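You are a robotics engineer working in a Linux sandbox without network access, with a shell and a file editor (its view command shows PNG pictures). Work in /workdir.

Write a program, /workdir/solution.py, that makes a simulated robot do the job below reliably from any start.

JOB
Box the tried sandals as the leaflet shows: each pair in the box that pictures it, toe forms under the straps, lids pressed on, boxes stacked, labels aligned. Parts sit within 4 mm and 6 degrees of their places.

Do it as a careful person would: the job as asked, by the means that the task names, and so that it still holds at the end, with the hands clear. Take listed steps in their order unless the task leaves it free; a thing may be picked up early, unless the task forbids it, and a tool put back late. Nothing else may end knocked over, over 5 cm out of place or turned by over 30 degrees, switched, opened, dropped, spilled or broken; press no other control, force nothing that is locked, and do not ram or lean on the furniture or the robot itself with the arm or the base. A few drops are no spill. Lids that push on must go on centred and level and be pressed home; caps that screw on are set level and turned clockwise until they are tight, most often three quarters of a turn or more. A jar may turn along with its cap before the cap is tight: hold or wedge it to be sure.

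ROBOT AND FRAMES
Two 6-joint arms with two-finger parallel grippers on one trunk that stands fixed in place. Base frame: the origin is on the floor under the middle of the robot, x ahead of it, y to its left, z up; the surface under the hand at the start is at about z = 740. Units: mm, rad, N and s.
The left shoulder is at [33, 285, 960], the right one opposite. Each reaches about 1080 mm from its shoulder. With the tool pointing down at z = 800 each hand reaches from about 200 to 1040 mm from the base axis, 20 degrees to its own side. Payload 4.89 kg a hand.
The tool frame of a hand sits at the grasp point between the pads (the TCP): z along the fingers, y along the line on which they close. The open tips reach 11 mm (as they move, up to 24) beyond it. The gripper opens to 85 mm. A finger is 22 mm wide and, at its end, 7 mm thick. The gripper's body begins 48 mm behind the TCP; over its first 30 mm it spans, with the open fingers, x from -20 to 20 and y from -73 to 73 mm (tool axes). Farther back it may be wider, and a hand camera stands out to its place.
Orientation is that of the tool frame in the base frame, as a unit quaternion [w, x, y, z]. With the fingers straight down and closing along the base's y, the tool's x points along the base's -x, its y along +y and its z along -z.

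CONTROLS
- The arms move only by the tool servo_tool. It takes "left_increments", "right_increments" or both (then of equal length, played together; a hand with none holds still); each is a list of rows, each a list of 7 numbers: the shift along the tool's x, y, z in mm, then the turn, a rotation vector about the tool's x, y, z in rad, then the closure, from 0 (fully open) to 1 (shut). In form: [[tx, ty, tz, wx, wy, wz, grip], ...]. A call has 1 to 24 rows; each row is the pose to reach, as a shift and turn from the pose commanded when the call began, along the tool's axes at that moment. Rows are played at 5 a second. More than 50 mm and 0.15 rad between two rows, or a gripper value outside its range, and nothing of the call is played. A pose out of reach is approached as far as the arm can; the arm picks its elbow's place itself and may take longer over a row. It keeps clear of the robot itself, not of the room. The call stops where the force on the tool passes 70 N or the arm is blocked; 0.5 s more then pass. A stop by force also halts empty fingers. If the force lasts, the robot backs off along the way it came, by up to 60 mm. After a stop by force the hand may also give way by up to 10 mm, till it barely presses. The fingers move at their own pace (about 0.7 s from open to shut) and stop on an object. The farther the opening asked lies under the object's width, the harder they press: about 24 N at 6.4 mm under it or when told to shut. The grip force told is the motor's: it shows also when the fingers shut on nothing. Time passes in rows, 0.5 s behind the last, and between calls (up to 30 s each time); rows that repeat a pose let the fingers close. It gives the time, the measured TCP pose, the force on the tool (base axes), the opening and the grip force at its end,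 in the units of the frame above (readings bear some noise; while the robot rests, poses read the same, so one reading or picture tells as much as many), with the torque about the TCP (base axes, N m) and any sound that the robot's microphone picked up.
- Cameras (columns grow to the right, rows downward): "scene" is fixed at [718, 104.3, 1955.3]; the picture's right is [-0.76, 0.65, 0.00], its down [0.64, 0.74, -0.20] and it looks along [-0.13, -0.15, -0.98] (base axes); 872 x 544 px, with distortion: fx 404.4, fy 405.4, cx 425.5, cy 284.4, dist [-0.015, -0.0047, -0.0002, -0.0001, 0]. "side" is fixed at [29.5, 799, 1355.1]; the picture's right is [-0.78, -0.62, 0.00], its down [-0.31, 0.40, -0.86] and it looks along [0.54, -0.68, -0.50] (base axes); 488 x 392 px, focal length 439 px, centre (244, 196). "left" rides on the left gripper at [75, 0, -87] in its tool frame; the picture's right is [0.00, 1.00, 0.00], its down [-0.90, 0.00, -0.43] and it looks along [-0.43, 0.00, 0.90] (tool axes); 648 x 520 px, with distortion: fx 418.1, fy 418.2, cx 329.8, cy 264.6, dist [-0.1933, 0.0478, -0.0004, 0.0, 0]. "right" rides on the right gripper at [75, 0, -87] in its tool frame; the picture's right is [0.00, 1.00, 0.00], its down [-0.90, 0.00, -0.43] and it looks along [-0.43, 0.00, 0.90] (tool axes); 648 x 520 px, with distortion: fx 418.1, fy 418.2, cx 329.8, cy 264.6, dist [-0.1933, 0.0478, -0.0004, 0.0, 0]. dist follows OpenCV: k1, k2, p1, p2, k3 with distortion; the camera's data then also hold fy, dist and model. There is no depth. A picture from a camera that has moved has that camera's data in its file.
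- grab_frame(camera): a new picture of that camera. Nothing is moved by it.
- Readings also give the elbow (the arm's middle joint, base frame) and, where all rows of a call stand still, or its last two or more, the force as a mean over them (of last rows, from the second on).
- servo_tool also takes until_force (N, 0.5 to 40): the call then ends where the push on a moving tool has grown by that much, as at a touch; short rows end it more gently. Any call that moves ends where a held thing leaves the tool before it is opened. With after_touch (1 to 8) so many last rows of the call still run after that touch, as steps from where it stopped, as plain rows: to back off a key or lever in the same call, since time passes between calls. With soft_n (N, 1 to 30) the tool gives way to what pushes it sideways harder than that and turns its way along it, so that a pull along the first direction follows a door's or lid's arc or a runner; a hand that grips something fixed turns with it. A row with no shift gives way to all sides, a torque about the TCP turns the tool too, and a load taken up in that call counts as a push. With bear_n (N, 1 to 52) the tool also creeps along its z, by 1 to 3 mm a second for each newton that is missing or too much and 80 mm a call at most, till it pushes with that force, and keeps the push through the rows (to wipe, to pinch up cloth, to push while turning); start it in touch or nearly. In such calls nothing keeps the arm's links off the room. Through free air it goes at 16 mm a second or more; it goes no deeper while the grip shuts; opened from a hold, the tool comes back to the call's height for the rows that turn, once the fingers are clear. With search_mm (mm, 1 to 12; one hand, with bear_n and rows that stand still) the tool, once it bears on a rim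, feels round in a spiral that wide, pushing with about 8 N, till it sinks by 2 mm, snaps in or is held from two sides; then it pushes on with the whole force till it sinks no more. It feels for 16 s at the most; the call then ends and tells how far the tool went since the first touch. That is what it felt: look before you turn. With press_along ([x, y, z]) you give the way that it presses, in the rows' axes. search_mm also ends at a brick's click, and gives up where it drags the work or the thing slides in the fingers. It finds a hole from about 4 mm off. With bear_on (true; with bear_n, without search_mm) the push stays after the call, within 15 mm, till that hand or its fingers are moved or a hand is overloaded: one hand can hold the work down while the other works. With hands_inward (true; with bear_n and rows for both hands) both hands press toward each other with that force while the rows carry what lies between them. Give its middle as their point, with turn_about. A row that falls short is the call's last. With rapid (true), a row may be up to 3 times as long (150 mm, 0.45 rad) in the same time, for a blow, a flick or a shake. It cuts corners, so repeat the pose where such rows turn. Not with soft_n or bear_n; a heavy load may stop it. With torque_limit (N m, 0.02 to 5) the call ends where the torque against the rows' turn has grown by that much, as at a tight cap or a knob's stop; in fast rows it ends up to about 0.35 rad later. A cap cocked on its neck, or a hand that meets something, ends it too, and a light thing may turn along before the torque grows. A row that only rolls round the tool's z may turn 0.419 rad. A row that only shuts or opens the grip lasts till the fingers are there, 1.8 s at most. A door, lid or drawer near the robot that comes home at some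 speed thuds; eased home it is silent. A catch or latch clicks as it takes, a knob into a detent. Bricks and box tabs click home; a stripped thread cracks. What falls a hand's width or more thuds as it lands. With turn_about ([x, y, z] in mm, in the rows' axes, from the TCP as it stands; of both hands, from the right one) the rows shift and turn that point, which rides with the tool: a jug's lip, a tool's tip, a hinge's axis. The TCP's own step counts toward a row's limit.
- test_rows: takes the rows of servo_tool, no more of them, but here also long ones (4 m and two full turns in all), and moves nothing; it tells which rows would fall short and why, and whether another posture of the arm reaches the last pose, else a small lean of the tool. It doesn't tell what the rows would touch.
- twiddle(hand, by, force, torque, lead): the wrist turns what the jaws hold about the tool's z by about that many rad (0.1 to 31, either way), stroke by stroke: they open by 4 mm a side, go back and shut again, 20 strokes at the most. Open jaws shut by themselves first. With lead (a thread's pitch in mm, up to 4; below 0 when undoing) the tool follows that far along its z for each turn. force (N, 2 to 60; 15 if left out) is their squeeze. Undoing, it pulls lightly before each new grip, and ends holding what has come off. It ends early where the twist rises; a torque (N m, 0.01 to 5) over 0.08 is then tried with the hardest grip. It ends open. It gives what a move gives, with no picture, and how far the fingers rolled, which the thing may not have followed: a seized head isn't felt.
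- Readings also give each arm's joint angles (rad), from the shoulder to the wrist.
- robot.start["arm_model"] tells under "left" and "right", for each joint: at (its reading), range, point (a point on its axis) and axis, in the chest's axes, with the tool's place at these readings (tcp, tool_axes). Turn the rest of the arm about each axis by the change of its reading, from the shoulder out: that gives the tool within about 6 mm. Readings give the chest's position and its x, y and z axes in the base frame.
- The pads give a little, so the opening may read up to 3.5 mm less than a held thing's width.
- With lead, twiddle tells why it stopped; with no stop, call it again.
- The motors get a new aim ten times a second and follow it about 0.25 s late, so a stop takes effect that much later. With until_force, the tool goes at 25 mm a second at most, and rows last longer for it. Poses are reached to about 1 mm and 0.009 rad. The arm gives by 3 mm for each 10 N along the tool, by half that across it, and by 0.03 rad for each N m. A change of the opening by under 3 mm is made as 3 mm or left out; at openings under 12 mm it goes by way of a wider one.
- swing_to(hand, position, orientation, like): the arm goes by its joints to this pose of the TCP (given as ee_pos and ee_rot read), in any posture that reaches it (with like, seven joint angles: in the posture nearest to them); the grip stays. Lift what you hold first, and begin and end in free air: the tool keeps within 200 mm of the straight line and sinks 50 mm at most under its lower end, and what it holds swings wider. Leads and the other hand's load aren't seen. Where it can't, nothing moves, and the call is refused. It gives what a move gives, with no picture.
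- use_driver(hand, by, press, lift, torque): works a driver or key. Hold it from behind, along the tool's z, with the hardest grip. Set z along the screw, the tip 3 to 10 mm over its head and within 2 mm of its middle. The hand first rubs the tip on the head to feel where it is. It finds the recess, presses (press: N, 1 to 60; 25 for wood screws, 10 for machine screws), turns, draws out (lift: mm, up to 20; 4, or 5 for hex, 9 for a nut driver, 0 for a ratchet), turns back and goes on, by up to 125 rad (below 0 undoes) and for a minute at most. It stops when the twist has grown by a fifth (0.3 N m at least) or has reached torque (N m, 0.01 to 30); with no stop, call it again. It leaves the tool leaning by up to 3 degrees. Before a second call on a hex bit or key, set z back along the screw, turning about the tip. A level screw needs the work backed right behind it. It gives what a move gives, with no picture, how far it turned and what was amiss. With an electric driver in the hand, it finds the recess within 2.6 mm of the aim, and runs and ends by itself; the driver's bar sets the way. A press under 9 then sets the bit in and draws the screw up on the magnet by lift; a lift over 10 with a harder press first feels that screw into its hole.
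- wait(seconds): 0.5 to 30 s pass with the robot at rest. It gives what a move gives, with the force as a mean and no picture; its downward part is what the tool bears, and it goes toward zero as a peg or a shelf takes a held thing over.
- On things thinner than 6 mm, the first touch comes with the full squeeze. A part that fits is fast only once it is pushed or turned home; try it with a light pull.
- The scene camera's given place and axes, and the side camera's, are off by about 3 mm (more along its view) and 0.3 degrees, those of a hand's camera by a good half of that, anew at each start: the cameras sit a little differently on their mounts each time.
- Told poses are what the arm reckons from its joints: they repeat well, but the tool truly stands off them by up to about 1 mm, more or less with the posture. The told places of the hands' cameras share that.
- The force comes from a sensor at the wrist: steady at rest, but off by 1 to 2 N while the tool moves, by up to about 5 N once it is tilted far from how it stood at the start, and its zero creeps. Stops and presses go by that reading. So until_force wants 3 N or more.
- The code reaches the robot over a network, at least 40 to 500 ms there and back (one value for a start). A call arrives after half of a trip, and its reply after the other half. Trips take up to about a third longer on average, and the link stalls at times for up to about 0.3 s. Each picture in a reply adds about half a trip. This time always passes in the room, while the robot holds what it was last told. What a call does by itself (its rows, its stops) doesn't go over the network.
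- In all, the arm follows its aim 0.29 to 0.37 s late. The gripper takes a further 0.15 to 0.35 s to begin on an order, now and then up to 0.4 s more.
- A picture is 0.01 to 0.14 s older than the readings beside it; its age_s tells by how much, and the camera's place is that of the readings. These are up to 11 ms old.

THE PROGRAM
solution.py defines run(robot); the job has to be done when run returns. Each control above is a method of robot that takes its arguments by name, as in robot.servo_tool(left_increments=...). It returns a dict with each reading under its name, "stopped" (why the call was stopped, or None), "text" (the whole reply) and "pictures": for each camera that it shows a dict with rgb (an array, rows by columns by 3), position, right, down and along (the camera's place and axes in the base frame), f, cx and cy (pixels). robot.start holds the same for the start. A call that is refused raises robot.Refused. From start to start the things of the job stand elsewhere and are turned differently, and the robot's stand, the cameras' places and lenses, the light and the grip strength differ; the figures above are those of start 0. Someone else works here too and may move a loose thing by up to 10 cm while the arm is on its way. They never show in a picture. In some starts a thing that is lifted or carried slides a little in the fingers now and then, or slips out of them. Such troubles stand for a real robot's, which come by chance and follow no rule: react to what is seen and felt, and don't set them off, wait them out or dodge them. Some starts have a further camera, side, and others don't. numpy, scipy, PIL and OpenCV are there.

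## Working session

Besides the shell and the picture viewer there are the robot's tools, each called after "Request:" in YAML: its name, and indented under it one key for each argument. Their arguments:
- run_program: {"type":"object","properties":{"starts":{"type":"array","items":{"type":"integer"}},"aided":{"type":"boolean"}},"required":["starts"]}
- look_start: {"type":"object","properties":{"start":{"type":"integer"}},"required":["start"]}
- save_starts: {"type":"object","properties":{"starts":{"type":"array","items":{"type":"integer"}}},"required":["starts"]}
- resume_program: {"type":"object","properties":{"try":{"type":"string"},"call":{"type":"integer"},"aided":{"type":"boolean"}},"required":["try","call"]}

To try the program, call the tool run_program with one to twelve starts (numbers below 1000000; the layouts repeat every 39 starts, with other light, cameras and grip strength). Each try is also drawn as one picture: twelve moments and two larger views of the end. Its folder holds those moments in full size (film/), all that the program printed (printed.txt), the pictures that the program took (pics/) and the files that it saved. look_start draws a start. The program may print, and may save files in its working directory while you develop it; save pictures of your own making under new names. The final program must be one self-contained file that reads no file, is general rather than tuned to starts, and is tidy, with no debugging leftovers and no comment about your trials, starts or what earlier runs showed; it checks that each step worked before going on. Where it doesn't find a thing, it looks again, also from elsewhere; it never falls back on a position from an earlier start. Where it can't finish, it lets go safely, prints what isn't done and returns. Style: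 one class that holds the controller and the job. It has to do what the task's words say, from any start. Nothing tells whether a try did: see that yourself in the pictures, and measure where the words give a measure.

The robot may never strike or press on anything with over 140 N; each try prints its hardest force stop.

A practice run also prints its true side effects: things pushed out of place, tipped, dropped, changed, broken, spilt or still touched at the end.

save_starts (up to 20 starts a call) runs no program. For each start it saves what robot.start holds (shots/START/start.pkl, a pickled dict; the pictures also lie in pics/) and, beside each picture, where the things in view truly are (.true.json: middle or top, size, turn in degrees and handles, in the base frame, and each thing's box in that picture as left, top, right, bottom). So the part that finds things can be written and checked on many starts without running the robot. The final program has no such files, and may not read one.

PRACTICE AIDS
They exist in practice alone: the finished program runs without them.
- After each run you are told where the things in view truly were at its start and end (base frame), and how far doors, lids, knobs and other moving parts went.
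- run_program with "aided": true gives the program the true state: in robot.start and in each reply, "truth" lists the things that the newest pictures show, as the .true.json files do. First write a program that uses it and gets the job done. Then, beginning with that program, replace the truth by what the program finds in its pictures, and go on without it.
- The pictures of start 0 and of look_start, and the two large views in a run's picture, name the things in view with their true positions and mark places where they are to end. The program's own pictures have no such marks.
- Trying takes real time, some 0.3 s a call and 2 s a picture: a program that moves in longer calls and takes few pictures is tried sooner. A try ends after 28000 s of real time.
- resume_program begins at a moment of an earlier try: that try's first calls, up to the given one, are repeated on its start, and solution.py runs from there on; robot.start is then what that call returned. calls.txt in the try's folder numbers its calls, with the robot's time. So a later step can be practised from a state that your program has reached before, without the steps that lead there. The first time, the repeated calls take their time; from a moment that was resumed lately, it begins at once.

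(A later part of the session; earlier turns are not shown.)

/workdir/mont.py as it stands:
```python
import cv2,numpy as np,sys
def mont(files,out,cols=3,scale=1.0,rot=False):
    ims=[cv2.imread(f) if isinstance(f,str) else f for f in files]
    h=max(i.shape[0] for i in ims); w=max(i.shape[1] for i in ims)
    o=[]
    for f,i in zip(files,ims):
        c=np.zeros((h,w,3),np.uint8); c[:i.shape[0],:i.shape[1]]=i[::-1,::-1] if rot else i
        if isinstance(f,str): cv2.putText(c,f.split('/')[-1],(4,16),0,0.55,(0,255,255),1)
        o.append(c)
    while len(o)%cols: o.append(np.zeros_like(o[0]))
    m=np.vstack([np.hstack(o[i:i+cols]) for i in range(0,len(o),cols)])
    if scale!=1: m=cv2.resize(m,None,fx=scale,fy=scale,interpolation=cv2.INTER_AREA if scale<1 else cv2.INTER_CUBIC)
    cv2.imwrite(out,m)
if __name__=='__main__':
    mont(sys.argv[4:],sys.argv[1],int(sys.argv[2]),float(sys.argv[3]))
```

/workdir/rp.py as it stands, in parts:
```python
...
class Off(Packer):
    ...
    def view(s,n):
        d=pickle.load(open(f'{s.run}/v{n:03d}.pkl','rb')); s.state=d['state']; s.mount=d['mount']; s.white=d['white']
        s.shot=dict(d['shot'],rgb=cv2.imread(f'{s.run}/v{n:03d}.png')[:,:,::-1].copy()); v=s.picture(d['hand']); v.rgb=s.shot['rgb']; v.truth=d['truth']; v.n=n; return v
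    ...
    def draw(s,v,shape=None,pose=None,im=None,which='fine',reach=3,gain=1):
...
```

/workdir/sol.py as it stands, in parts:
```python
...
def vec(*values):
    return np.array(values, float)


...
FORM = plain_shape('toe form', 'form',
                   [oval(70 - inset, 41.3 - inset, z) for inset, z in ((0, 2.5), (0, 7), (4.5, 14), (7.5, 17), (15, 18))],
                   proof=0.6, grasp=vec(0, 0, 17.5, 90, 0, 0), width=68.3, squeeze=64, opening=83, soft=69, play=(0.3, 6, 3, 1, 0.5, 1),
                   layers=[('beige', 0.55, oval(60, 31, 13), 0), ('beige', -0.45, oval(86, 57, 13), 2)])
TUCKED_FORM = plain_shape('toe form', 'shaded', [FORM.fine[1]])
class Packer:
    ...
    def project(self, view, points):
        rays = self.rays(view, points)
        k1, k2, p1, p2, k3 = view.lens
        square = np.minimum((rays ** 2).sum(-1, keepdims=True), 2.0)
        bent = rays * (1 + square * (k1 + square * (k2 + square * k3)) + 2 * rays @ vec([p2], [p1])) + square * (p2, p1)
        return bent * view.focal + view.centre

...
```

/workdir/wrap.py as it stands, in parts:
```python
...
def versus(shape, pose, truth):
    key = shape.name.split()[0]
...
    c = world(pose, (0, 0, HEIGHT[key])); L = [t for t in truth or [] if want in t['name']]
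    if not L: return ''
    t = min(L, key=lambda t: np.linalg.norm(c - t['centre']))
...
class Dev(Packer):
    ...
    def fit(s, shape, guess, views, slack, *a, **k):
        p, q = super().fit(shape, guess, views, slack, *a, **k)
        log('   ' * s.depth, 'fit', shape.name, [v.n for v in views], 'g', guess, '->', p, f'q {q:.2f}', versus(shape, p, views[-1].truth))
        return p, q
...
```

```bash
cd /workdir && sed -n 680,1100p sol.py; cat wrap.py; cat lg.sh; cat track.py
```

```text
            self.travel({hand: (self.reachable(hand, (*self.aim[hand][0][:2], max(self.aim[hand][0][2], self.ceiling + 45))),
                                self.aim[hand][1])})
        return lost

    def install(self, shape, target, near, limits, guess=None):
        """Brings a thing to the goal that target(hand) measures, and takes it again until it is seen to lie there."""
        hand, allowance = None, np.zeros(6)
        for attempt in range(8):
            try:
                hand, pose, view = self.find(shape, guess, near, hand)
                guess, goal = pose, target(hand)
                error = relative(goal, pose)
                error[3] = wrap(error[3], 180 if shape is FORM else 360)
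                miss = np.linalg.norm(error[[0, 1, 3]] / limits)
                if miss < 1 + attempt / 7 and abs(error[2]) < 3 and tilt(error) < 5:
                    return hand, pose
                allowance -= error * (0.5, 0.5, 0, 0.5, 0, 0) * (miss < 2.5)
                self.pick(hand, shape, pose, view)
                self.set_down(compose(goal, allowance))
                guess = goal
            except RuntimeError:
                lost = self.recover()
                if lost is not None:
                    guess = vec(*lost[:2], near[2] if apart(lost, near) < 90 else BOARD, lost[3], 0, 0)
        raise RuntimeError(f'the {shape.name} could not be put in its place')

    # Toe forms

    def form_in_sandal(self, hand, sandal, guess):
        """Looks under the straps from the heel; gives the form's pose in the sandal's frame, or None."""
        self.opening[hand] = 85.3
        for camera in ((-115, 0, 200), (-95, 0, 215)):
            view = self.look_from(hand, world(sandal.pose, camera), sandal.pose[3])
            pose, proof = self.fit(sandal.shape, sandal.pose, [view], LEVEL)
            sandal.pose = pose if proof > 0.25 else self.refresh(hand, sandal)
            expected = compose(sandal.pose, on_footbed(*guess[:2], guess[3]))
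            form, proof = self.fit(TUCKED_FORM, expected, [view], (6, 4, 0.05, 4, 0.1, 0.1))
            if proof > 0.15:
                return facing(FORM, relative(sandal.pose, form), 0)
        return None

    def push(self, hand, sandal, form, distance, course):
        """Pushes a form with the back of the shut fingers, which lean away from the box's wall first and from the straps last."""
        def tool(advance, rise=0.0):
            x, y, _ = form[:3] + turn(course) @ vec(advance - PUSH_LEAD, 0, 0)
            axes = turn(*sandal.pose[3:]) @ turn(course, np.interp(x, (-112, -85, -40), (14, 0, -6))) @ turn(90) @ DOWN
            return world(sandal.pose, (x, y, footbed(x) + 2 + rise)) - tip_length(0) * axes[:, 2], axes

        self.opening[hand] = 0
        self.travel({hand: tool(-9, 35)})
        self.move({hand: tool(-9)}, step=5, until_force=4)
        if np.linalg.norm(self.tool(hand)[0] - tool(-9)[0]) > 3:
            raise RuntimeError('something is in the way behind the toe form')
        path = [tool(advance) for advance in np.linspace(-9, distance, int(distance / 3) + 5)]
        self.play({hand: path + path[-1:] * 2 + [tool(distance - 3), tool(distance - 6, 3)]})

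    def slide_form(self, hand, sandal, form):
        """Pushes a form under the straps, steering it on to its line first and straight last; None if it is lost from sight."""
        course = 0.0
        for _ in range(8):
            form = self.form_in_sandal(hand, sandal, form)
            if form is None or form[0] > FORM_HOME - 3:
                return form
            distance, aside = FORM_HOME - form[0], form[1] - FORM_OUTWARD * sandal.shape.foot
            if distance > 28:
                distance = min(distance - 20, 33)
                course = np.clip(-1.2 * aside, -2.5, 2.5)
            elif distance > 10:
                course = np.clip(-0.5 * aside - 0.8 * (form[3] - course), -3.3, 3.3)
            try:
                self.push(hand, sandal, form, distance, course)
                form[:3] += turn(course) @ vec(distance, 0, 0)
            except RuntimeError:
                self.recover()
        raise RuntimeError('the toe form does not go under the straps')

    def insert_form(self, sandal):
        start = on_footbed(FORM_START, FORM_OUTWARD * sandal.shape.foot, 0) * (1, 1, 1, 1, 0, 1)
        for _ in range(3):
            near = compose(sandal.pose, start)
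            hand, pose = self.install(FORM, lambda hand: compose(self.refresh(hand, sandal), start), near, (7, 2.4, 4))
            form = self.slide_form(hand, sandal, facing(FORM, relative(sandal.pose, pose), 0))
            if form is not None:
                self.settled.append((FORM, compose(sandal.pose, form)))
                if apart(form, vec(FORM_HOME, start[1])) > 4:
                    print(f'The toe form in the {sandal.shape.name} is over 4 mm off its place.')
                return
        raise RuntimeError('the toe form is not seen on the footbed')

    # Lids

    @staticmethod
    def lid_ends(lid, half, rise=0.0):
        """Tool poses at the ends of a lid whose x points to the left hand, cameras outward, leaning for reach."""
        return {hand: (world(lid, (SIDE[hand] * half, 0, 27)) + (0, 0, rise),
                       turn(*lid[3:]) @ turn(0, 0, -LEAN) @ turn(90 + 90 * SIDE[hand]) @ DOWN) for hand in HANDS}

    def between_hands(self):
        """The pose of a lid held between the hands."""
        (left, left_axes), (right, right_axes) = (self.tool(hand) for hand in HANDS)
        along = unit(left - right)
        across = unit(np.cross(along, left_axes[:, 2] + right_axes[:, 2]))
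        axes = np.column_stack([along, across, np.cross(along, across)]) @ turn(0, 0, LEAN)
        return frame((left + right) / 2 - 27 * axes[:, 2], axes)

    def holding_lid(self):
        return 322 < np.linalg.norm(self.tool('left')[0] - self.tool('right')[0]) < 334

    def carry(self, shift=(0, 0, 0), rotation=(0, 0, 0), count=10):
        """Moves the lid that both hands press between them."""
        middle = (self.tool('left')[0] - self.tool('right')[0]) / 2
        shares = [*np.arange(1, count + 1) / count, 1, 1]
        self.servo({hand: [self.row(hand, vec(*shift) * share, vec(*rotation) * share) for share in shares] for hand in HANDS},
                   hands_inward=True, bear_n=12, turn_about=[float(value) for value in self.aim['right'][1].T @ middle])
        if not self.holding_lid():
            raise RuntimeError('the lid is not between the hands')

    def carry_to(self, goal):
        start = self.between_hands()
        stages = int(np.ceil(max(np.linalg.norm(goal[:3] - start[:3]) / 130, abs(wrap(goal[3] - start[3])) / 15.5, 0.1)))
        for left in range(stages, 0, -1):
            now = self.between_hands()
            rotation = Rotation.from_matrix(turn(*goal[3:]) @ turn(*now[3:]).T).as_rotvec()
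            self.carry((goal[:3] - now[:3]) / left, rotation / left, 12)

    def take_lid(self, lid):
        for hand in HANDS:
            self.opening[hand] = 68.0
        self.travel(self.lid_ends(lid, 173, 60))
        for hand in HANDS:
            seen, proof = self.fit(LID, lid, [self.picture(hand)], LEVEL)
            if lid[2] < BOARD + 10 and (proof < 0.3 or apart(seen, lid) > 6):
                raise RuntimeError('the lid has moved')
        if self.move(self.lid_ends(lid, 173), step=5, until_force=6):
            raise RuntimeError('something is in the way to the lid')
        self.carry(count=8)

    def drop_lid(self):
        self.lid_route = []
        self.move(self.lid_ends(self.between_hands(), 175), step=4)
        self.move(self.lid_ends(self.between_hands(), 175, 45))

    def return_lid(self):
        """Carries the lid back along its route, if the hands still have it, and lets go."""
        try:
            while self.lid_route and self.holding_lid():
                self.carry_to(self.lid_route.pop())
        finally:
            self.drop_lid()

    @staticmethod
    def route(lid, box):
        """Poses of a lid from the board to above a box; it is turned where both arms reach."""
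        hover = box[2] + BOX_HEIGHT + 20
        yaw = lid[3] + wrap(box[3] - lid[3] - 45, 180) + 45
        return [vec(*place, 0, 0) for place in (
            (*lid[:2], BOARD + 1, lid[3]), (*lid[:2], BOARD + 45, lid[3]), (lid[0], lid[1] / 2, hover, lid[3]),
            (box[0] - 30, box[1], hover, lid[3]), (box[0] - 30, box[1], hover, yaw), (*box[:2], hover - 8, yaw))]

    def fit_lid(self, box, route, offset):
        """Carries a lid over the box, lines up their corners and lowers it."""
        self.lid_route = route[:1]
        self.take_lid(route[0] - (0, 0, 1, 0, 0, 0))
        for pose in route[1:]:
            self.carry_to(pose)
            self.lid_route.append(pose)
        for _ in range(5):
            views = [self.picture(hand) for hand in HANDS]
            lid, lid_proof = self.fit(LID, self.between_hands(), views, (0.7, 5, 3, 2, 1, 2))
            walls, walls_proof = self.fit(WALLS, box.pose, views, (3, 3, 0.5, 1, 0.1, 0.1))
            if min(lid_proof, walls_proof) < 0.12:
                raise RuntimeError('the lid and the box are not seen where they should be')
            shift, angle = walls[:2] + offset - lid[:2], wrap(walls[3] - lid[3], 180)
            if np.linalg.norm(shift) + 2.7 * abs(angle) < 0.8:
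                break
            self.carry((*shift, 0), (0, 0, np.radians(angle)), 3)
        self.carry((0, 0, box.pose[2] + LID_SEAT - 2 - lid[2]), count=16)
        self.drop_lid()

    def lid_on(self, hand, box):
        """The pose of the lid that was set on a box, be it seated or caught on the rim; None if there is none."""
        seat = facing(LID, box.pose + (0, 0, LID_SEAT, 0, 0, 0), 180)
        view = self.look_at(hand, world(seat, (0, 0, LID_HEIGHT)), 275, box.pose[3] - 90 * SIDE[hand])
        if not np.nanmean(colour('navy', self.patch(view, seat, 130, 70, LID_HEIGHT))) > 0.7:
            return None
        seated, seated_proof = self.fit(LID, seat, [view], (4, 4, 1.5, 2, 0.3, 0.3))
        perches = (26, 0, 0), (13, 5, 0), (13, -5, 0), (13, 0, 8), (13, 0, -8)
        caught, caught_proof = max((self.fit(LID, compose(seat, vec(0, 0, rise, 0, pitch, roll)), [view], (2, 2, 5, 2, 3, 3))
                                    for rise, pitch, roll in perches), key=lambda result: result[1])
        return seated if seated_proof > 0.85 * caught_proof else caught

    def press_lid(self, hand, lid, force):
        self.opening[hand] = 0
        top = world(lid, (0, 0, LID_HEIGHT + tip_length(0)))
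        axes = turn(self.heading(hand, top)) @ DOWN
        self.travel({hand: (top + (0, 0, 12), axes)})
        self.move({hand: (top - (0, 0, 4), axes)}, step=3, until_force=4)
        self.servo({hand: [self.row(hand, np.zeros(3), np.zeros(3))] * 10}, bear_n=force)
        self.servo({hand: [self.row(hand, vec(0, 0, rise), np.zeros(3)) for rise in range(3, 40, 3)]})

    def close(self, box):
        """Sets a lid on a box and presses it until it is heard to snap and seen to sit."""
        hand, lid, route, offset, presses = self.nearer_hand(box.pose), None, [], np.zeros(2), 0
        for _ in range(12):
            try:
                if lid is None:
                    source = facing(LID, self.find(LID, None, box.pose)[1], 90)
                    route, presses, self.lid_fast = self.route(source, self.refresh(hand, box)), 0, False
                    self.fit_lid(box, route, offset)
                elif lid[2] > box.pose[2] + LID_SEAT + 3.5 or tilt(lid) > 1.5:
                    slope = turn(*lid[3:])[:2, 2]
                    offset -= 1.2 * slope / max(np.linalg.norm(slope), 0.06)
                    self.take_lid(lid)
                    self.lid_route = list(route)
                    self.return_lid()
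                elif presses > 2 or presses and self.lid_fast:
                    box.lid = lid
                    self.settled.append((LID, lid))
                    return
                else:
                    self.press_lid(hand, lid, 52 if presses else 20)
                    presses += 1
            except RuntimeError:
                self.recover()
            lid = self.lid_on(hand, box)
        raise RuntimeError('the lid could not be put on')

    def square_up(self, top, bottom):
        """Nudges the upper box with the side of the shut fingers until its lid is right above the lower one."""
        hand, box = self.nearer_hand(bottom), SimpleNamespace(shape=CLOSED, pose=top)
        for _ in range(5):
            error = relative(box.pose, bottom)[:2]
            axis = np.argmax(np.abs(error))
            if np.linalg.norm(error) < 1.5:
                return
            way = np.sign(error[axis]) * turn(box.pose[3])[:, axis]
            touch = box.pose[:3] + (0, 0, 14 + tip_length(0)) - way * (np.ptp(LID.fine[1][:, axis]) / 2 + 11)
            axes = turn(wrap(box.pose[3] + 90 * axis, 180)) @ DOWN
            self.opening[hand] = 0
            self.travel({hand: (touch - 10 * way + (0, 0, 30), axes)})
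            self.move({hand: (touch - 10 * way, axes)}, step=5, until_force=5)
            self.move({hand: (touch + (abs(error[axis]) + 0.3) * way, axes)}, step=2)
            self.move({hand: (touch - 10 * way, axes)}, step=5)
            self.refresh(hand, box)
        raise RuntimeError('the boxes could not be squared up')

    # The job

    def pack_pair(self, box, strap):
        box.sandals = []
        for foot in (1, -1):
            shape, place = sandal_shape(strap, foot), vec(0, 43 * foot, BOX_FLOOR, 90 - 90 * foot, 0, 0)
            _, pose = self.install(shape, lambda hand: compose(self.refresh(hand, box), place), compose(box.pose, place), (1.8, 1.8, 2.2))
            box.sandals.append(SimpleNamespace(shape=shape, pose=pose))

    def insert_forms(self, box):
        for sandal in box.sandals:
            self.insert_form(sandal)

    def stack(self, upper, lower):
        closed = SimpleNamespace(shape=CLOSED, pose=facing(LID, lower.lid, lower.pose[3]))
        place = self.refresh(self.nearer_hand(upper.pose), closed) * (1, 1, 0, 1, 0, 0)
        place[2] = BOARD + LID_SEAT + LID_HEIGHT
        self.ceiling += LID_SEAT + LID_HEIGHT
        _, upper.pose = self.install(BOX, lambda hand: place, place, (1.6, 1.6, 1), upper.pose)

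    def work(self):
        steps = {
            'finding the boxes': self.find_boxes,
            'boxing the coral pair': lambda: self.pack_pair(self.coral, 'coral'),
            'its toe forms': lambda: self.insert_forms(self.coral),
            'the first lid': lambda: self.close(self.coral),
            'stacking the boxes': lambda: self.stack(self.lagoon, self.coral),
            'boxing the teal pair': lambda: self.pack_pair(self.lagoon, 'teal'),
            "the teal pair's toe forms": lambda: self.insert_forms(self.lagoon),
            'the second lid': lambda: self.close(self.lagoon),
            'squaring up the stack': lambda: self.square_up(self.lagoon.lid, self.coral.lid),
        }
        try:
            for name, step in list(steps.items()):
                step()
                del steps[name]
        except (RuntimeError, LookupError) as problem:
            print(f"Stopped: {problem}. Not done: {', '.join(steps)}.")
        try:
            self.recover()
            self.park(*HANDS)
        except RuntimeError as problem:
            print(f'The hands may not be clear: {problem}.')


def run(robot):
    Packer(robot).work()


# ---- development wrapper ----
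import re, pickle, time, traceback, functools
np.set_printoptions(precision=1, suppress=True, linewidth=220)
LOG = open('log.txt', 'w')
def log(*a, out=False):
    s = ' '.join(str(x) for x in a); LOG.write(s + '\n'); LOG.flush()
    if out: print(s)
HEIGHT = {'closed': 14, 'coral': 26, 'teal': 24.5, 'toe': 9, 'box': 48, 'lid': 14}
def versus(shape, pose, truth):
    key = shape.name.split()[0]
    want = {'closed': 'lid', 'coral': 'coral slide', 'teal': 'teal cross', 'toe': 'toe form', 'box': 'sandal box', 'lid': 'lid'}[key]
    c = world(pose, (0, 0, HEIGHT[key])); L = [t for t in truth or [] if want in t['name']]
    if not L: return ''
    t = min(L, key=lambda t: np.linalg.norm(c - t['centre']))
    return f"ERR {c - t['centre']} {wrap(pose[3] - t['yaw'] - (90 if key in ('box', 'lid', 'closed') else 0), shape.period):.1f} ttilt {t['tilt']}"
class Dev(Packer):
    n = 0; calls = 0; depth = 0
    def __init__(s, robot):
        class R:
            start = robot.start; Refused = robot.Refused
            def __getattr__(_, k):
                def f(**kw):
                    r = getattr(robot, k)(**kw); s.calls += 1; s.reply = r
                    if k == 'servo_tool' and r['stopped']: log('   ' * s.depth, '!stop', s.calls, r['stopped'][:150], *[(h[0], r[h + '_ee_pos'], r[h + '_force'], r[h + '_width']) for h in HANDS if h + '_increments' in kw])
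                    return r
                return f
        super().__init__(R())
    def picture(s, hand):
        v = super().picture(hand); s.n += 1; v.n = s.n; v.truth = s.reply.get('truth'); shot = s.reply['pictures'][hand]
        cv2.imwrite(f'v{s.n:03d}.png', shot['rgb'][:, :, ::-1])
        pickle.dump(dict(shot={k: x for k, x in shot.items() if k != 'rgb'}, hand=hand, truth=v.truth, mount=s.mount, white=s.white,
                         state={k: x for k, x in s.state.items() if k.endswith(('pos', 'rot', 'width'))}), open(f'v{s.n:03d}.pkl', 'wb'))
        return v
    def fit(s, shape, guess, views, slack, *a, **k):
        p, q = super().fit(shape, guess, views, slack, *a, **k)
        log('   ' * s.depth, 'fit', shape.name, [v.n for v in views], 'g', guess, '->', p, f'q {q:.2f}', versus(shape, p, views[-1].truth))
        return p, q
    def servo(s, rows, **o):
        super().servo(rows, **o)
        if o.get('bear_n', 0) > 20 or re.search('click|thud|sound|heard', s.state['text']): log('TEXT', ' '.join(l for l in s.state['text'].splitlines() if not l.startswith(('left_', 'right_', 'chest'))))
        if o.get('bear_n'): log('   ' * s.depth, 'bear', s.between_hands() if len(rows) > 1 else '', *[(h[0], s.state[h + '_ee_pos'], s.state[h + '_force']) for h in rows])
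    def play(s, paths, **o):
        r = super().play(paths, **o)
        for h, p in paths.items():
            if not r and np.linalg.norm(s.tool(h)[0] - p[-1][0]) > 2.5: log('   ' * s.depth, '!short', s.calls, h, p[-1][0], s.tool(h)[0], s.force(h))
        return r
def brief(x):
    return x.name if hasattr(x, 'name') else x.shape.name if hasattr(x, 'pose') else f'v{x.n}' if hasattr(x, 'tone') else '(' + ', '.join(map(brief, x)) + ')' if isinstance(x, tuple) else str(x)
def traced(name):
    inner = getattr(Packer, name)
    def f(s, *a, **k):
        log('   ' * s.depth, f'> {name} c{s.calls} t{s.state["time"]:.0f}', brief(tuple(x for x in a if not callable(x)))); s.depth += 1
        try: r = inner(s, *a, **k)
        except Exception as e:
            if not getattr(e, 'told', 0): log(f'   EXC in {name} c{s.calls} v{s.n}:', str(e)[:110], out=True); e.told = 1
            raise
        finally: s.depth -= 1
        if r is not None: log('   ' * s.depth, f'< {name}', brief(r))
        if name == 'pick': log('   ' * s.depth, '< pick w', s.state[a[0] + '_width'], s.force(a[0]), 'grasp', s.load.grasp)
        if name == 'calibrate': log('   ' * s.depth, '< mount', np.round(s.mount[a[0]], 2).tolist(), np.round(s.white[a[0]], 2).tolist())
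        return r
    setattr(Dev, name, f)
for name in TRACED if 'TRACED' in globals() else 'survey read_label calibrate find install pick set_down load_offset recover form_in_sandal push take_lid fit_lid drop_lid press_lid close lid_on return_lid square_up stack insert_form'.split():
    if hasattr(Packer, name): traced(name)
def run(robot):
    d = Dev(robot)
    try: d.work()
    except Exception: log(traceback.format_exc()); log(traceback.format_exc()[-90:], out=True)
    log(f'calls {d.calls} pictures {d.n} time {d.state["time"]:.0f} cpu {time.process_time():.0f}', out=True)
#!/bin/bash
# lg.sh run [grep pattern]
sed 's/  */ /g; s/\[ /[/g; s/ \]/]/g; s/ g \[[^]]*\]//; s/\(\.[0-9]\)[0-9]\{4,\}/\1/g; s/ ttilt / t/; s/ sandal//g; s/toe form/form/g' runs/$1/log.txt | grep -E -- "${2:-.}" | cut -c1-${3:-190}
import pickle,glob,sys,numpy as np
# track.py run name-substring : prints when the truth of matching things changes
run,key=sys.argv[1:3]; seen=[]
for f in sorted(glob.glob(f'runs/{run}/v*.pkl')):
    d=pickle.load(open(f,'rb'))
    for t in d['truth'] or []:
        if key in t['name']:
            k=(t['name'],tuple(t['centre']),round(t['yaw'])%360,t['tilt'])
            if k not in seen: seen.append(k); print(f[-7:-4],d['hand'][0],*k)
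```

```bash
cd /workdir; cat ed.py; cat rp.py; ls runs | tail -20; ./lg.sh 036_start38 'pick|load_offset|EXC|stop|install|set_down' | sed -n 1,60p
```

```text
def edit(*pairs,f='/workdir/sol.py'):
    s=open(f).read()
    for a,b in pairs:
        assert s.count(a)==1,(s.count(a),a)
        s=s.replace(a,b)
    open(f,'w').write(s)
def swap(start,end,new,f='/workdir/sol.py'):
    s=open(f).read(); assert s.count(start)==1,(s.count(start),start)
    a=s.index(start); b=s.index(end,a+len(start)); open(f,'w').write(s[:a]+new+s[b:])
import pickle,cv2,numpy as np,importlib,sys
from sol import *
from mont import mont
np.set_printoptions(precision=1,suppress=True,linewidth=200)
src=open('wrap.py').read(); exec(src[src.index('HEIGHT = '):src.index('class Dev')])
class Off(Packer):
    def __init__(s,run): s.run=run if run.startswith('runs') else 'runs/'+run; s.robot=s; s.settled=[]
    def view(s,n):
        d=pickle.load(open(f'{s.run}/v{n:03d}.pkl','rb')); s.state=d['state']; s.mount=d['mount']; s.white=d['white']
        s.shot=dict(d['shot'],rgb=cv2.imread(f'{s.run}/v{n:03d}.png')[:,:,::-1].copy()); v=s.picture(d['hand']); v.rgb=s.shot['rgb']; v.truth=d['truth']; v.n=n; return v
    def grab_frame(s,camera): return {'pictures':{camera:s.shot}}
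    def draw(s,v,shape=None,pose=None,im=None,which='fine',reach=3,gain=1):
        if im is None:
            im=np.clip(v.rgb[:,:,::-1]*float(gain),0,255).astype(np.uint8); m=np.isnan(v.tone[...,0]); im[m]=im[m]//2+np.uint8([0,40,0])
            cv2.putText(im,str(v.n),(4,16),0,.6,(0,255,255),1)
        if shape is not None:
            cue,c=getattr(shape,which); px=s.project(v,world(pose,c)); 
            if cue in('outside','form','shaded'):
                o=cv2.convexHull(s.rays(v,world(pose,c)).astype(np.float32),returnPoints=False)[:,0]; c=c[o]
            c=np.vstack([np.linspace(a,b,30 if len(c)<12 else 2) for a,b in zip(c,np.roll(c,-1,0))]); px=s.project(v,world(pose,c))
            cv2.polylines(im,[np.clip(px*16,-1e5,1e5).astype(np.int32)],True,(255,255,0),1,cv2.LINE_AA,4)
            p,n,seen,_=s.trace(v,*getattr(shape,which),pose,reach); e=((s.project(v,world(pose,p))-seen)*n).sum(1)
            for q,x in zip(seen,e): cv2.circle(im,(int(q[0]*16),int(q[1]*16)),20,(0,255,0) if abs(x)<1.2 else (0,0,255),-1,cv2.LINE_AA,4)
        return im
023_start7
024_start7
025_start33
025_start7
026_start7
027_start7
028_start7
029_start7
030_start33
031_start33
032_start33
033_start33
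033_start7
034_start33
034_start7
035_start33
036_start1
036_start25
036_start38
036_start4
 > install c39 t92 (coral left, [590.7 194.2 753. 0. 0. -0.], (1.8, 1.8, 2.2))
 > pick c47 t121 (right, coral left, [500.8 -403.6 747.8 -143.6 3.3 -4.8], v20)
 > load_offset c52 t134 ()
 < load_offset [0.8 0.5 0.9 -1.8 0.5 -1.3]
 < pick w 60.8 [-3.2 -1.3 4.3] grasp [36.3 0.4 50.9 93.9 -0. -0.2]
 > set_down c53 t134 ([590.6 194. 753. 0. 0. -0.])
 > load_offset c55 t142 ()
 < load_offset [0.2 -2.3 -0.8 -0. 0.4 0.3]
 > load_offset c58 t149 ()
 < load_offset [0.1 -2.2 -0.3 -0.1 0.5 0.3]
 > pick c66 t160 (right, coral left, [591.4 192.1 753. -1.2 -0. -0.], v26)
 > load_offset c71 t171 ()
 < load_offset [0.1 1.4 -0.4 -1.5 0.7 -0.7]
 < pick w 60.8 [-0.6 -1. 4.6] grasp [35.2 0.4 51.1 94. 0.1 -0.2]
 > set_down c72 t171 ([590.2 195.2 753. 0.7 -0. -0.])
 > load_offset c73 t174 ()
 < load_offset [0. 0. -0.2 -0. -0. 0.1]
 !stop 76 stopped in row 7 (right hand): the force on the tool changed by as much as was asked; the commanded pose now lies on the row's line, as far along as t ('r', [625.6, 196.1, 895.4], 
 > load_offset c77 t179 ()
 < load_offset [0.4 0.7 1. -0.4 0.3 1.1]
 !stop 80 stopped in row 7 (right hand): the force on the tool changed by as much as was asked; the commanded pose now lies on the row's line, as far along as t ('r', [625.8, 196.0, 894.4], 
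 > load_offset c81 t184 ()
 < load_offset [-0.2 1.8 1.1 -0.5 0.7 1.5]
 !stop 84 stopped in row 8 (right hand): the force on the tool changed by as much as was asked; the commanded pose now lies on the row's line, as far along as t ('r', [625.6, 196.9, 893.8], 
 EXC in set_down c85 v32: something is in the way of the coral left
 !stop 87 stopped in row 8 (right hand): the force on the tool changed by as much as was asked; the commanded pose now lies on the row's line, as far along as t ('r', [626.1, 191.7, 805.8], 
 > pick c94 t205 (right, coral left, [590.8 195. 753. -3.5 -0. -0.], v33)
 > load_offset c99 t216 ()
 < load_offset [1. 1.3 -0.1 -1.6 0.2 -0.5]
 < pick w 60.8 [-0.9 -1.1 5.] grasp [36.4 0.3 50.9 94.2 -0.4 -0.2]
 > set_down c100 t216 ([590.2 194.5 753. 2.4 -0. -0.])
 > load_offset c101 t219 ()
 < load_offset [0.3 -0.2 -0.2 0.2 0.2 -0.]
 !stop 104 stopped in row 7 (right hand): the force on the tool changed by as much as was asked; the commanded pose now lies on the row's line, as far along as t ('r', [626.5, 196.5, 894.9],
 > load_offset c105 t224 ()
 < load_offset [0.2 0.9 -0.2 -0.1 0.5 1.3]
 !stop 108 stopped in row 8 (right hand): the force on the tool changed by as much as was asked; the commanded pose now lies on the row's line, as far along as t ('r', [626.5, 196.2, 894.1],
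 > load_offset c109 t229 ()
 < load_offset [-0.1 1. 0.6 -0.1 0.7 1.4]
 !stop 112 stopped in row 8 (right hand): the force on the tool changed by as much as was asked; the commanded pose now lies on the row's line, as far along as t ('r', [626.6, 196.5, 893.4],
 EXC in set_down c113 v39: something is in the way of the coral left
 !stop 115 stopped in row 8 (right hand): the force on the tool changed by as much as was asked; the commanded pose now lies on the row's line, as far along as t ('r', [626.5, 192.6, 805.7],
 > pick c122 t250 (right, coral left, [591.3 197.1 753. -6.1 -0. -0.], v40)
 > load_offset c127 t261 ()
 < load_offset [0.6 1.3 -0.2 -1.6 0.4 -0.5]
 < pick w 60.8 [-1.4 -0.5 5.] grasp [35.5 0.2 51.5 93.7 0.2 -0.]
 > set_down c128 t261 ([591. 194.8 753. 2.4 -0. -0.])
 > load_offset c129 t264 ()
 < load_offset [0. 0.3 -0.4 0.1 0.3 -0.1]
 !stop 132 stopped in row 7 (right hand): the force on the tool changed by as much as was asked; the commanded pose now lies on the row's line, as far along as t ('r', [626.8, 196.8, 895.6],
 > load_offset c133 t269 ()
 < load_offset [-2.1 -0.4 4.7 -0.2 3.8 -0.8]
 !stop 136 stopped in row 7 (right hand): the force on the tool changed by as much as was asked; the commanded pose now lies on the row's line, as far along as t ('r', [626.0, 196.9, 893.6],
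 > load_offset c137 t274 ()
 < load_offset [-0.2 0.8 1.1 -0.2 0.4 0.6]
 !stop 140 stopped in row 7 (right hand): the force on the tool changed by as much as was asked; the commanded pose now lies on the row's line, as far along as t ('r', [625.2, 196.1, 892.8],
 EXC in set_down c141 v46: something is in the way of the coral left
 !stop 143 stopped in row 6 (right hand): the force on the tool changed by as much as was asked; the commanded pose now lies on the row's line, as far along as t ('r', [626.5, 193.4, 812.9],
 > pick c150 t295 (right, coral left, [592.2 201.8 753. -7. -0. -0.], v47)
 > load_offset c155 t306 ()
```

```bash
cd /workdir && python track.py 036_start25 'coral' | head -30; python track.py 036_start25 'box' | head; ./lg.sh 036_start25 'pick|load_offset|EXC|stop|install|set_down|< find' | sed -n 1,50p
```

```text
001 l coral slide sandal (363.0, -489.0, 775.0) 357 0
001 l coral slide sandal (387.0, 171.0, 775.0) 177 0
001 l coral sandal box (390.0, 3.0, 797.0) 270 0
023 r coral slide sandal (362.0, -489.0, 775.0) 356 0
024 r coral slide sandal (388.0, 47.0, 895.0) 359 1
025 r coral slide sandal (389.0, 47.0, 788.0) 359 0
026 r coral slide sandal (388.0, 48.0, 779.0) 359 0
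032 l coral slide sandal (390.0, -40.0, 895.0) 181 0
033 l coral slide sandal (389.0, -39.0, 789.0) 181 0
034 l coral slide sandal (390.0, -39.0, 779.0) 181 0
042 l coral slide sandal (388.0, 47.0, 779.0) 359 0
066 l coral slide sandal (390.0, -38.0, 779.0) 181 0
067 l coral slide sandal (391.0, -39.0, 779.0) 181 0
001 l lagoon sandal box (390.0, -213.0, 797.0) 270 0
001 l navy box lid (662.0, 67.0, 763.0) 180 0
001 l navy box lid (662.0, -277.0, 763.0) 180 0
001 l coral sandal box (390.0, 3.0, 797.0) 270 0
005 l boxing leaflet (878.0, -91.0, 873.0) 270 0
064 l navy box lid (390.0, 4.0, 871.0) 270 0
066 l navy box lid (390.0, 3.0, 833.0) 270 0
 < find (left, [390.8 4.7 749. 0.1 0. 0.], v7)
 < find (right, [389.1 -215.3 749. 0.1 -0. 0.], v8)
 > install c39 t90 (coral left, [388.3 45.3 753. 0.2 0. 0.], (1.8, 1.8, 2.2))
 < find (right, [362. -490.3 749. -2.9 0. -0.], v20)
 < find (right, [388.5 2.3 749. 0.2 0. -0.], v21)
 > pick c47 t118 (right, coral left, [362. -490.3 749. -2.9 0. -0.], v20)
 > load_offset c52 t130 ()
 < load_offset [-0.3 0.5 0.4 -1.2 0.8 -0.4]
 < pick w 61.7 [-2.4 1.1 6.1] grasp [36.1 -0.6 50.7 94. 0.7 -0.5]
 > set_down c53 t130 ([388.3 45.3 753. 0.2 0. -0.])
 > load_offset c55 t137 ()
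 < load_offset [-0.1 -0.1 0.9 -0.2 0.2 -0.6]
 > load_offset c58 t144 ()
 < load_offset [0. -0.3 1. -0.1 0.2 -0.6]
 < find (right, [387.2 46.3 753. -0.5 -0. -0.], v26)
 < find (right, [388.5 2.4 749. 0.2 0. -0.], v27)
 < install (right, [387.2 46.3 753. -0.5 -0. -0.])
 > install c66 t155 (coral right, [388.7 -40.6 753. -179.8 -0. 0.], (1.8, 1.8, 2.2))
 < find (left, [386.8 170.2 749. 177.1 0. -0.], v28)
 < find (left, [389.5 3.2 749. 0.1 0. 0.], v29)
 > pick c71 t171 (left, coral right, [386.8 170.2 749. 177.1 0. -0.], v28)
 > load_offset c76 t182 ()
 < load_offset [0. -0.6 0.3 1.1 -0.4 0.]
 < pick w 61.7 [0. 0.5 7.9] grasp [36.2 -0.2 51.2 85.7 -0.4 -0.5]
 > set_down c77 t182 ([389.6 -39.8 753. -179.9 -0. -0.])
 > load_offset c78 t187 ()
 < load_offset [-0.2 -0.4 0.7 0.2 0. -0.3]
 > load_offset c81 t194 ()
 < load_offset [0. -0.3 0.7 0.2 -0.1 -0.4]
 < find (left, [389.8 -38.6 753. -179.1 0. -0.], v34)
 < find (left, [389.5 3.2 749. 0.1 -0. 0.], v35)
 < install (left, [389.8 -38.6 753. -179.1 0. -0.])
 > install c89 t204 (form, [329.2 48.4 768.3 -0.5 -0. -0.], (7, 2.4, 4))
 < find (left, [586.9 327.2 749. -9.7 -0. 0.], v36)
 < find (left, [388.4 47.8 753. -0.7 0. -0.], v37)
 > pick c94 t217 (left, form, [586.9 327.2 749. -9.7 -0. 0.], v36)
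 > load_offset c99 t228 ()
 < load_offset [-0.1 -0.6 0.2 -0. 0.1 0.1]
 < pick w 67.2 [-0.6 -0.4 2.3] grasp [-0.3 0.4 17.6 89.8 -0.3 0.]
 > set_down c100 t228 ([330.5 50.1 768.3 -0.7 0. -0.])
 > load_offset c101 t234 ()
 < load_offset [0.1 -1.1 1. -0.2 0. 0.1]
 > load_offset c104 t240 ()
 < load_offset [-0. -0.8 1. 0.2 -0. 0.2]
 < find (left, [329.5 48.6 768.3 0.7 -0. -0.], v42)
 < find (left, [388.3 47.5 753. -0.7 0. -0.], v43)
 < install (left, [329.5 48.6 768.3 0.7 -0. -0.])
 > install c131 t319 (form, [447.8 -36.1 768.3 -179.1 0. -0.], (7, 2.4, 4))
 < find (left, [764. 307.8 749. -110.5 -0. -0.], v48)
 < find (left, [389.8 -38.6 753. -179.1 -0. -0.], v49)
```

```bash
cd /workdir && ./lg.sh 036_start4 'form_in|push|fit form' | sed -n 1,120p | grep -v 'v[0-9]*)$' | cut -c1-170 | tail -60
```

```text
 fit form [36] -> [710. 501.7 747.5 130.9 -1.2 4.] q 0.97 ERR [0.6 0.9 -1.5] -0.1 t0
 fit form [36] -> [710.1 501.6 749. 130.7 -0. 0.] q 0.91 ERR [0.1 0.6 -0.] -0.3 t0
 fit form [36] -> [710.1 501.6 749. 130.8 -0. 0.] q 0.91 ERR [0.1 0.6 -0.] -0.2 t0
 fit form [36, 38] -> [710.2 501.5 747.7 -49.1 0.5 -1.9] q 0.94 ERR [0.5 0.7 -1.3] -0.1 t0
 fit form [36, 38] -> [710. 501.5 749. -49.4 0. -0.] q 0.88 ERR [-0. 0.5 -0.] -0.4 t0
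 fit form [36, 38] -> [710. 501.5 749. -49.4 0. -0.] q 0.88 ERR [-0. 0.5 -0.] -0.4 t0
 fit form [39] -> [710.5 501.8 747.9 -49.3 -0. -0.1] q 0.86 ERR [0.5 0.8 -1.1] -0.3 t0
 fit form [40] -> [482.5 241.1 874.2 0.5 -0. 0.1] q 0.50 ERR [-0.5 -5.9 5.2] -0.5 t0
 fit form [41] -> [481.9 246.9 777.9 0.5 -0.2 0.6] q 0.74 ERR [-0.1 -0.2 0.9] -0.5 t0
 fit form [42] -> [481.4 246.4 769.5 1. 1.3 -1.4] q 1.00 ERR [-0.4 -0.4 1.5] -0.0 t1
 fit form [42] -> [481.4 246.2 768.3 1.3 0. -0.] q 0.98 ERR [-0.6 -0.8 0.3] 0.3 t1
 fit form [42] -> [481.4 246.2 768.3 1.3 0. -0.] q 0.98 ERR [-0.6 -0.8 0.3] 0.3 t1
 > form_in_sandal c115 t257 (left, coral left, [-57.9 0.3 15.3 1.4 -0. 0.])
 fit form [44] -> [481.6 246.4 768.3 0.4 1.3 -0.] q 0.99 ERR [-0.2 -0.6 0.3] -0.6 t1
 < form_in_sandal [-58.5 0.7 15.3 0.5 1.3 -0.]
 > push c117 t262 (left, coral left, [-58.5 0.7 15.3 0.5 1.3 -0.], 33, 1.0)
 > form_in_sandal c120 t275 (left, coral left, [-25.5 1.3 15.3 0.5 1.3 -0.])
 fit form [45] -> [513.9 246.1 767.4 0.5 2.8 0.] q 0.83 ERR [-0.7 0.1 0.4] 0.5 t2
 < form_in_sandal [-26. 0.2 14.4 0.6 2.8 0.]
 > push c122 t279 (left, coral left, [-26. 0.2 14.4 0.6 2.8 0.], 30.0, 1.7)
 > form_in_sandal c125 t292 (left, coral left, [4. 1.1 14.4 0.6 2.8 0.])
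 fit form [46] -> [542.2 247.9 766.2 -0. 2.3 -0.] q 0.48 ERR [-1.4 -0.1 0.2] -1.0 t2
 < form_in_sandal [2. 2.1 13.2 0. 2.3 -0.]
 > push c127 t297 (left, coral left, [2. 2.1 13.2 0. 2.3 -0.], 21.9, 1.0)
 > form_in_sandal c130 t309 (left, coral left, [24. 2.5 13.2 0. 2.3 -0.])
 fit form [47] -> [562.8 247.6 765.6 -0.9 1.2 -0.] q 0.36 ERR [-1. -0.4 0.6] -0.9 t1
 < form_in_sandal [22.5 1.9 12.6 -0.8 1.2 -0.]
 fit form [48] -> [891.4 480.8 749.3 87. -0.3 2.7] q 0.98 ERR [0.8 -0.3 0.3] -0.0 t0
 fit form [48] -> [891.8 480.7 749. 86.9 0. 0.] q 1.00 ERR [0.8 -0.3 0.] -0.1 t0
 fit form [48] -> [891.8 480.8 749. 86.9 0. 0.] q 0.98 ERR [0.8 -0.2 0.] -0.1 t0
 fit form [48, 50] -> [892.2 480.9 747.6 -92.8 0.3 4.2] q 0.97 ERR [0.6 -0.1 -1.4] 0.2 t0
 fit form [48, 50] -> [891.3 481. 749. -92.9 -0. 0.] q 0.89 ERR [0.3 -0. -0.] 0.1 t0
 fit form [48, 50] -> [891.3 481. 749. -92.9 -0. 0.] q 0.89 ERR [0.3 -0. -0.] 0.1 t0
 fit form [51] -> [892. 481. 747.6 -92.8 -0. -0.2] q 0.77 ERR [1. -0. -1.4] 0.2 t0
 fit form [52] -> [596.4 166.1 872.6 -179.6 -0.2 0.2] q 0.80 ERR [-0.6 2.1 2.6] 0.4 t0
 fit form [53] -> [597.9 160.8 773.7 -179. 0. -0.3] q 0.83 ERR [-0.1 0.8 0.7] 0.0 t1
 fit form [54] -> [598.1 161.3 771.8 -179.4 2.4 1.1] q 1.00 ERR [-0.3 0.5 3.8] -0.4 t1
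 fit form [54] -> [598.1 160.7 768.3 179.6 0. 0.] q 0.89 ERR [0.1 -0.3 0.3] -1.4 t1
 fit form [54] -> [598.1 160.7 768.3 179.6 0. 0.] q 0.89 ERR [0.1 -0.3 0.3] -1.4 t1
 > form_in_sandal c154 t355 (left, coral right, [-58.2 0.4 15.3 -1.2 -0. 0.])
 fit form [56] -> [597.9 161.2 768.2 -179.2 1.2 0.] q 0.92 ERR [-0.3 0.2 0.2] -0.2 t1
 < form_in_sandal [-56.6 -0.4 15.2 0.1 1.2 0.]
 > push c156 t359 (left, coral right, [-56.6 -0.4 15.2 0.1 1.2 0.], 33, -1.4)
 > form_in_sandal c159 t372 (left, coral right, [-23.7 -1.2 15.2 0.1 1.2 0.])
 fit form [57] -> [565.6 162.9 767.4 178.9 2.8 -0.1] q 0.72 ERR [0.1 -0.1 0.4] 0.9 t2
 < form_in_sandal [-26.2 -2.1 14.4 -1.9 2.8 -0.1]
 > push c161 t376 (left, coral right, [-26.2 -2.1 14.4 -1.9 2.8 -0.1], 30.1, 0.6)
 > form_in_sandal c164 t389 (left, coral right, [4. -1.8 14.4 -1.9 2.8 -0.1])
 fit form [58] -> [535.8 160.7 766.1 -179.3 2.3 0.1] q 0.43 ERR [-0.6 0.7 0.1] -0.3 t2
 < form_in_sandal [4.4 -0.3 13.1 -0.2 2.3 0.1]
 > push c166 t394 (left, coral right, [4.4 -0.3 13.1 -0.2 2.3 0.1], 19.6, -0.0)
 > form_in_sandal c169 t406 (left, coral right, [24. -0.3 13.1 -0.2 2.3 0.1])
 fit form [59] -> [515.6 156. 765.6 179.9 1.2 -0.] q 0.18 ERR [-0.6 -4. 0.6] -0.1 t1
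 < form_in_sandal [23.8 3.9 12.6 -1. 1.2 -0.]
```

```bash
cd /workdir && cat tuck.py; cat > tmp/a.py <<'E'
from rp import *
o=Off('036_start4'); v=o.view(59)
ims=[]
for sl in ((6,4,.05,4,.1,.1),(6,1.5,.05,2,.1,.1)):
    g=vec(515.4,160.2,765.6,-179.3,1.2,0)
    p,q=o.fit(TUCKED_FORM,g,[v],sl); print(p,q,versus(FORM,p,v.truth))
    im=o.draw(v,TUCKED_FORM,p,gain=1.6); c=o.project(v,p[None,:3])[0].astype(int); ims.append(cv2.resize(im[c[1]-90:c[1]+110,c[0]-110:c[0]+110],None,fx=2.5,fy=2.5))
mont(ims,'tmp/m.png',2,1)
E
python - < tmp/a.py
```

```text
from rp import *
import re,glob
def heel_views(pat='runs/0*'):
    for run in sorted(glob.glob(pat)):
        try: L=open(run+'/log.txt').read().splitlines()
        except: continue
        for i,l in enumerate(L):
            if '> form_in_sandal' in l and i+2<len(L) and 'fit toe form' in L[i+2]:
                n=int(re.search(r'form \[(\d+)\]',L[i+2]).group(1)); g=vec(*map(float,re.search(r' g \[([^]]*)\]',L[i+2]).group(1).split()))
                sp=vec(*map(float,re.search(r'-> \[([^]]*)\]',L[i+1]).group(1).split()))
                yield run,n,g,sp,('teal' in l)
def evaluate(O,shape,slack=(6,4,0.05,4,0.1,0.1),pat='runs/0*',show=False):
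    R=[]
    for run,n,g,sp,teal in heel_views(pat):
        o=O(run); v=o.view(n)
        if not v.truth: continue
        t=min((t for t in v.truth if 'toe' in t['name']),key=lambda t:apart(vec(*t['centre']),g))
        p,q=o.fit(shape,g,[v],slack)
        e=turn(sp[3]).T@(world(p,(0,0,9))-t['centre']); x=relative(sp,p)[0]
        R.append((x,e[0],e[1],wrap(p[3]-t['yaw'],180),q,teal))
        if show: print(run[5:],n,np.array(R[-1]),round(sp[3]),f'{q:.2f}')
    R=np.array(R)
    for teal in (0,1):
      for lo,hi in ((-70,-40),(-40,-5),(-5,16),(16,40)):
        m=(R[:,0]>lo)&(R[:,0]<=hi)&(R[:,5]==teal)
        if m.any(): print('  ',teal,lo,hi,m.sum(),'mean',R[m,1:4].mean(0),'sd',R[m,1:4].std(0),'max',np.abs(R[m,1:4]).max(0),'qmin %.2f'%R[m,4].min())
[515.6 156.  765.6 179.9   1.2  -0. ] 0.18333333333333332 ERR [-0.6 -4.   0.6] -0.1 ttilt 1
[ 516.6  160.1  765.6 -179.2    1.2    0. ] 0.31666666666666665 ERR [0.4 0.1 0.6] 0.8 ttilt 1
```

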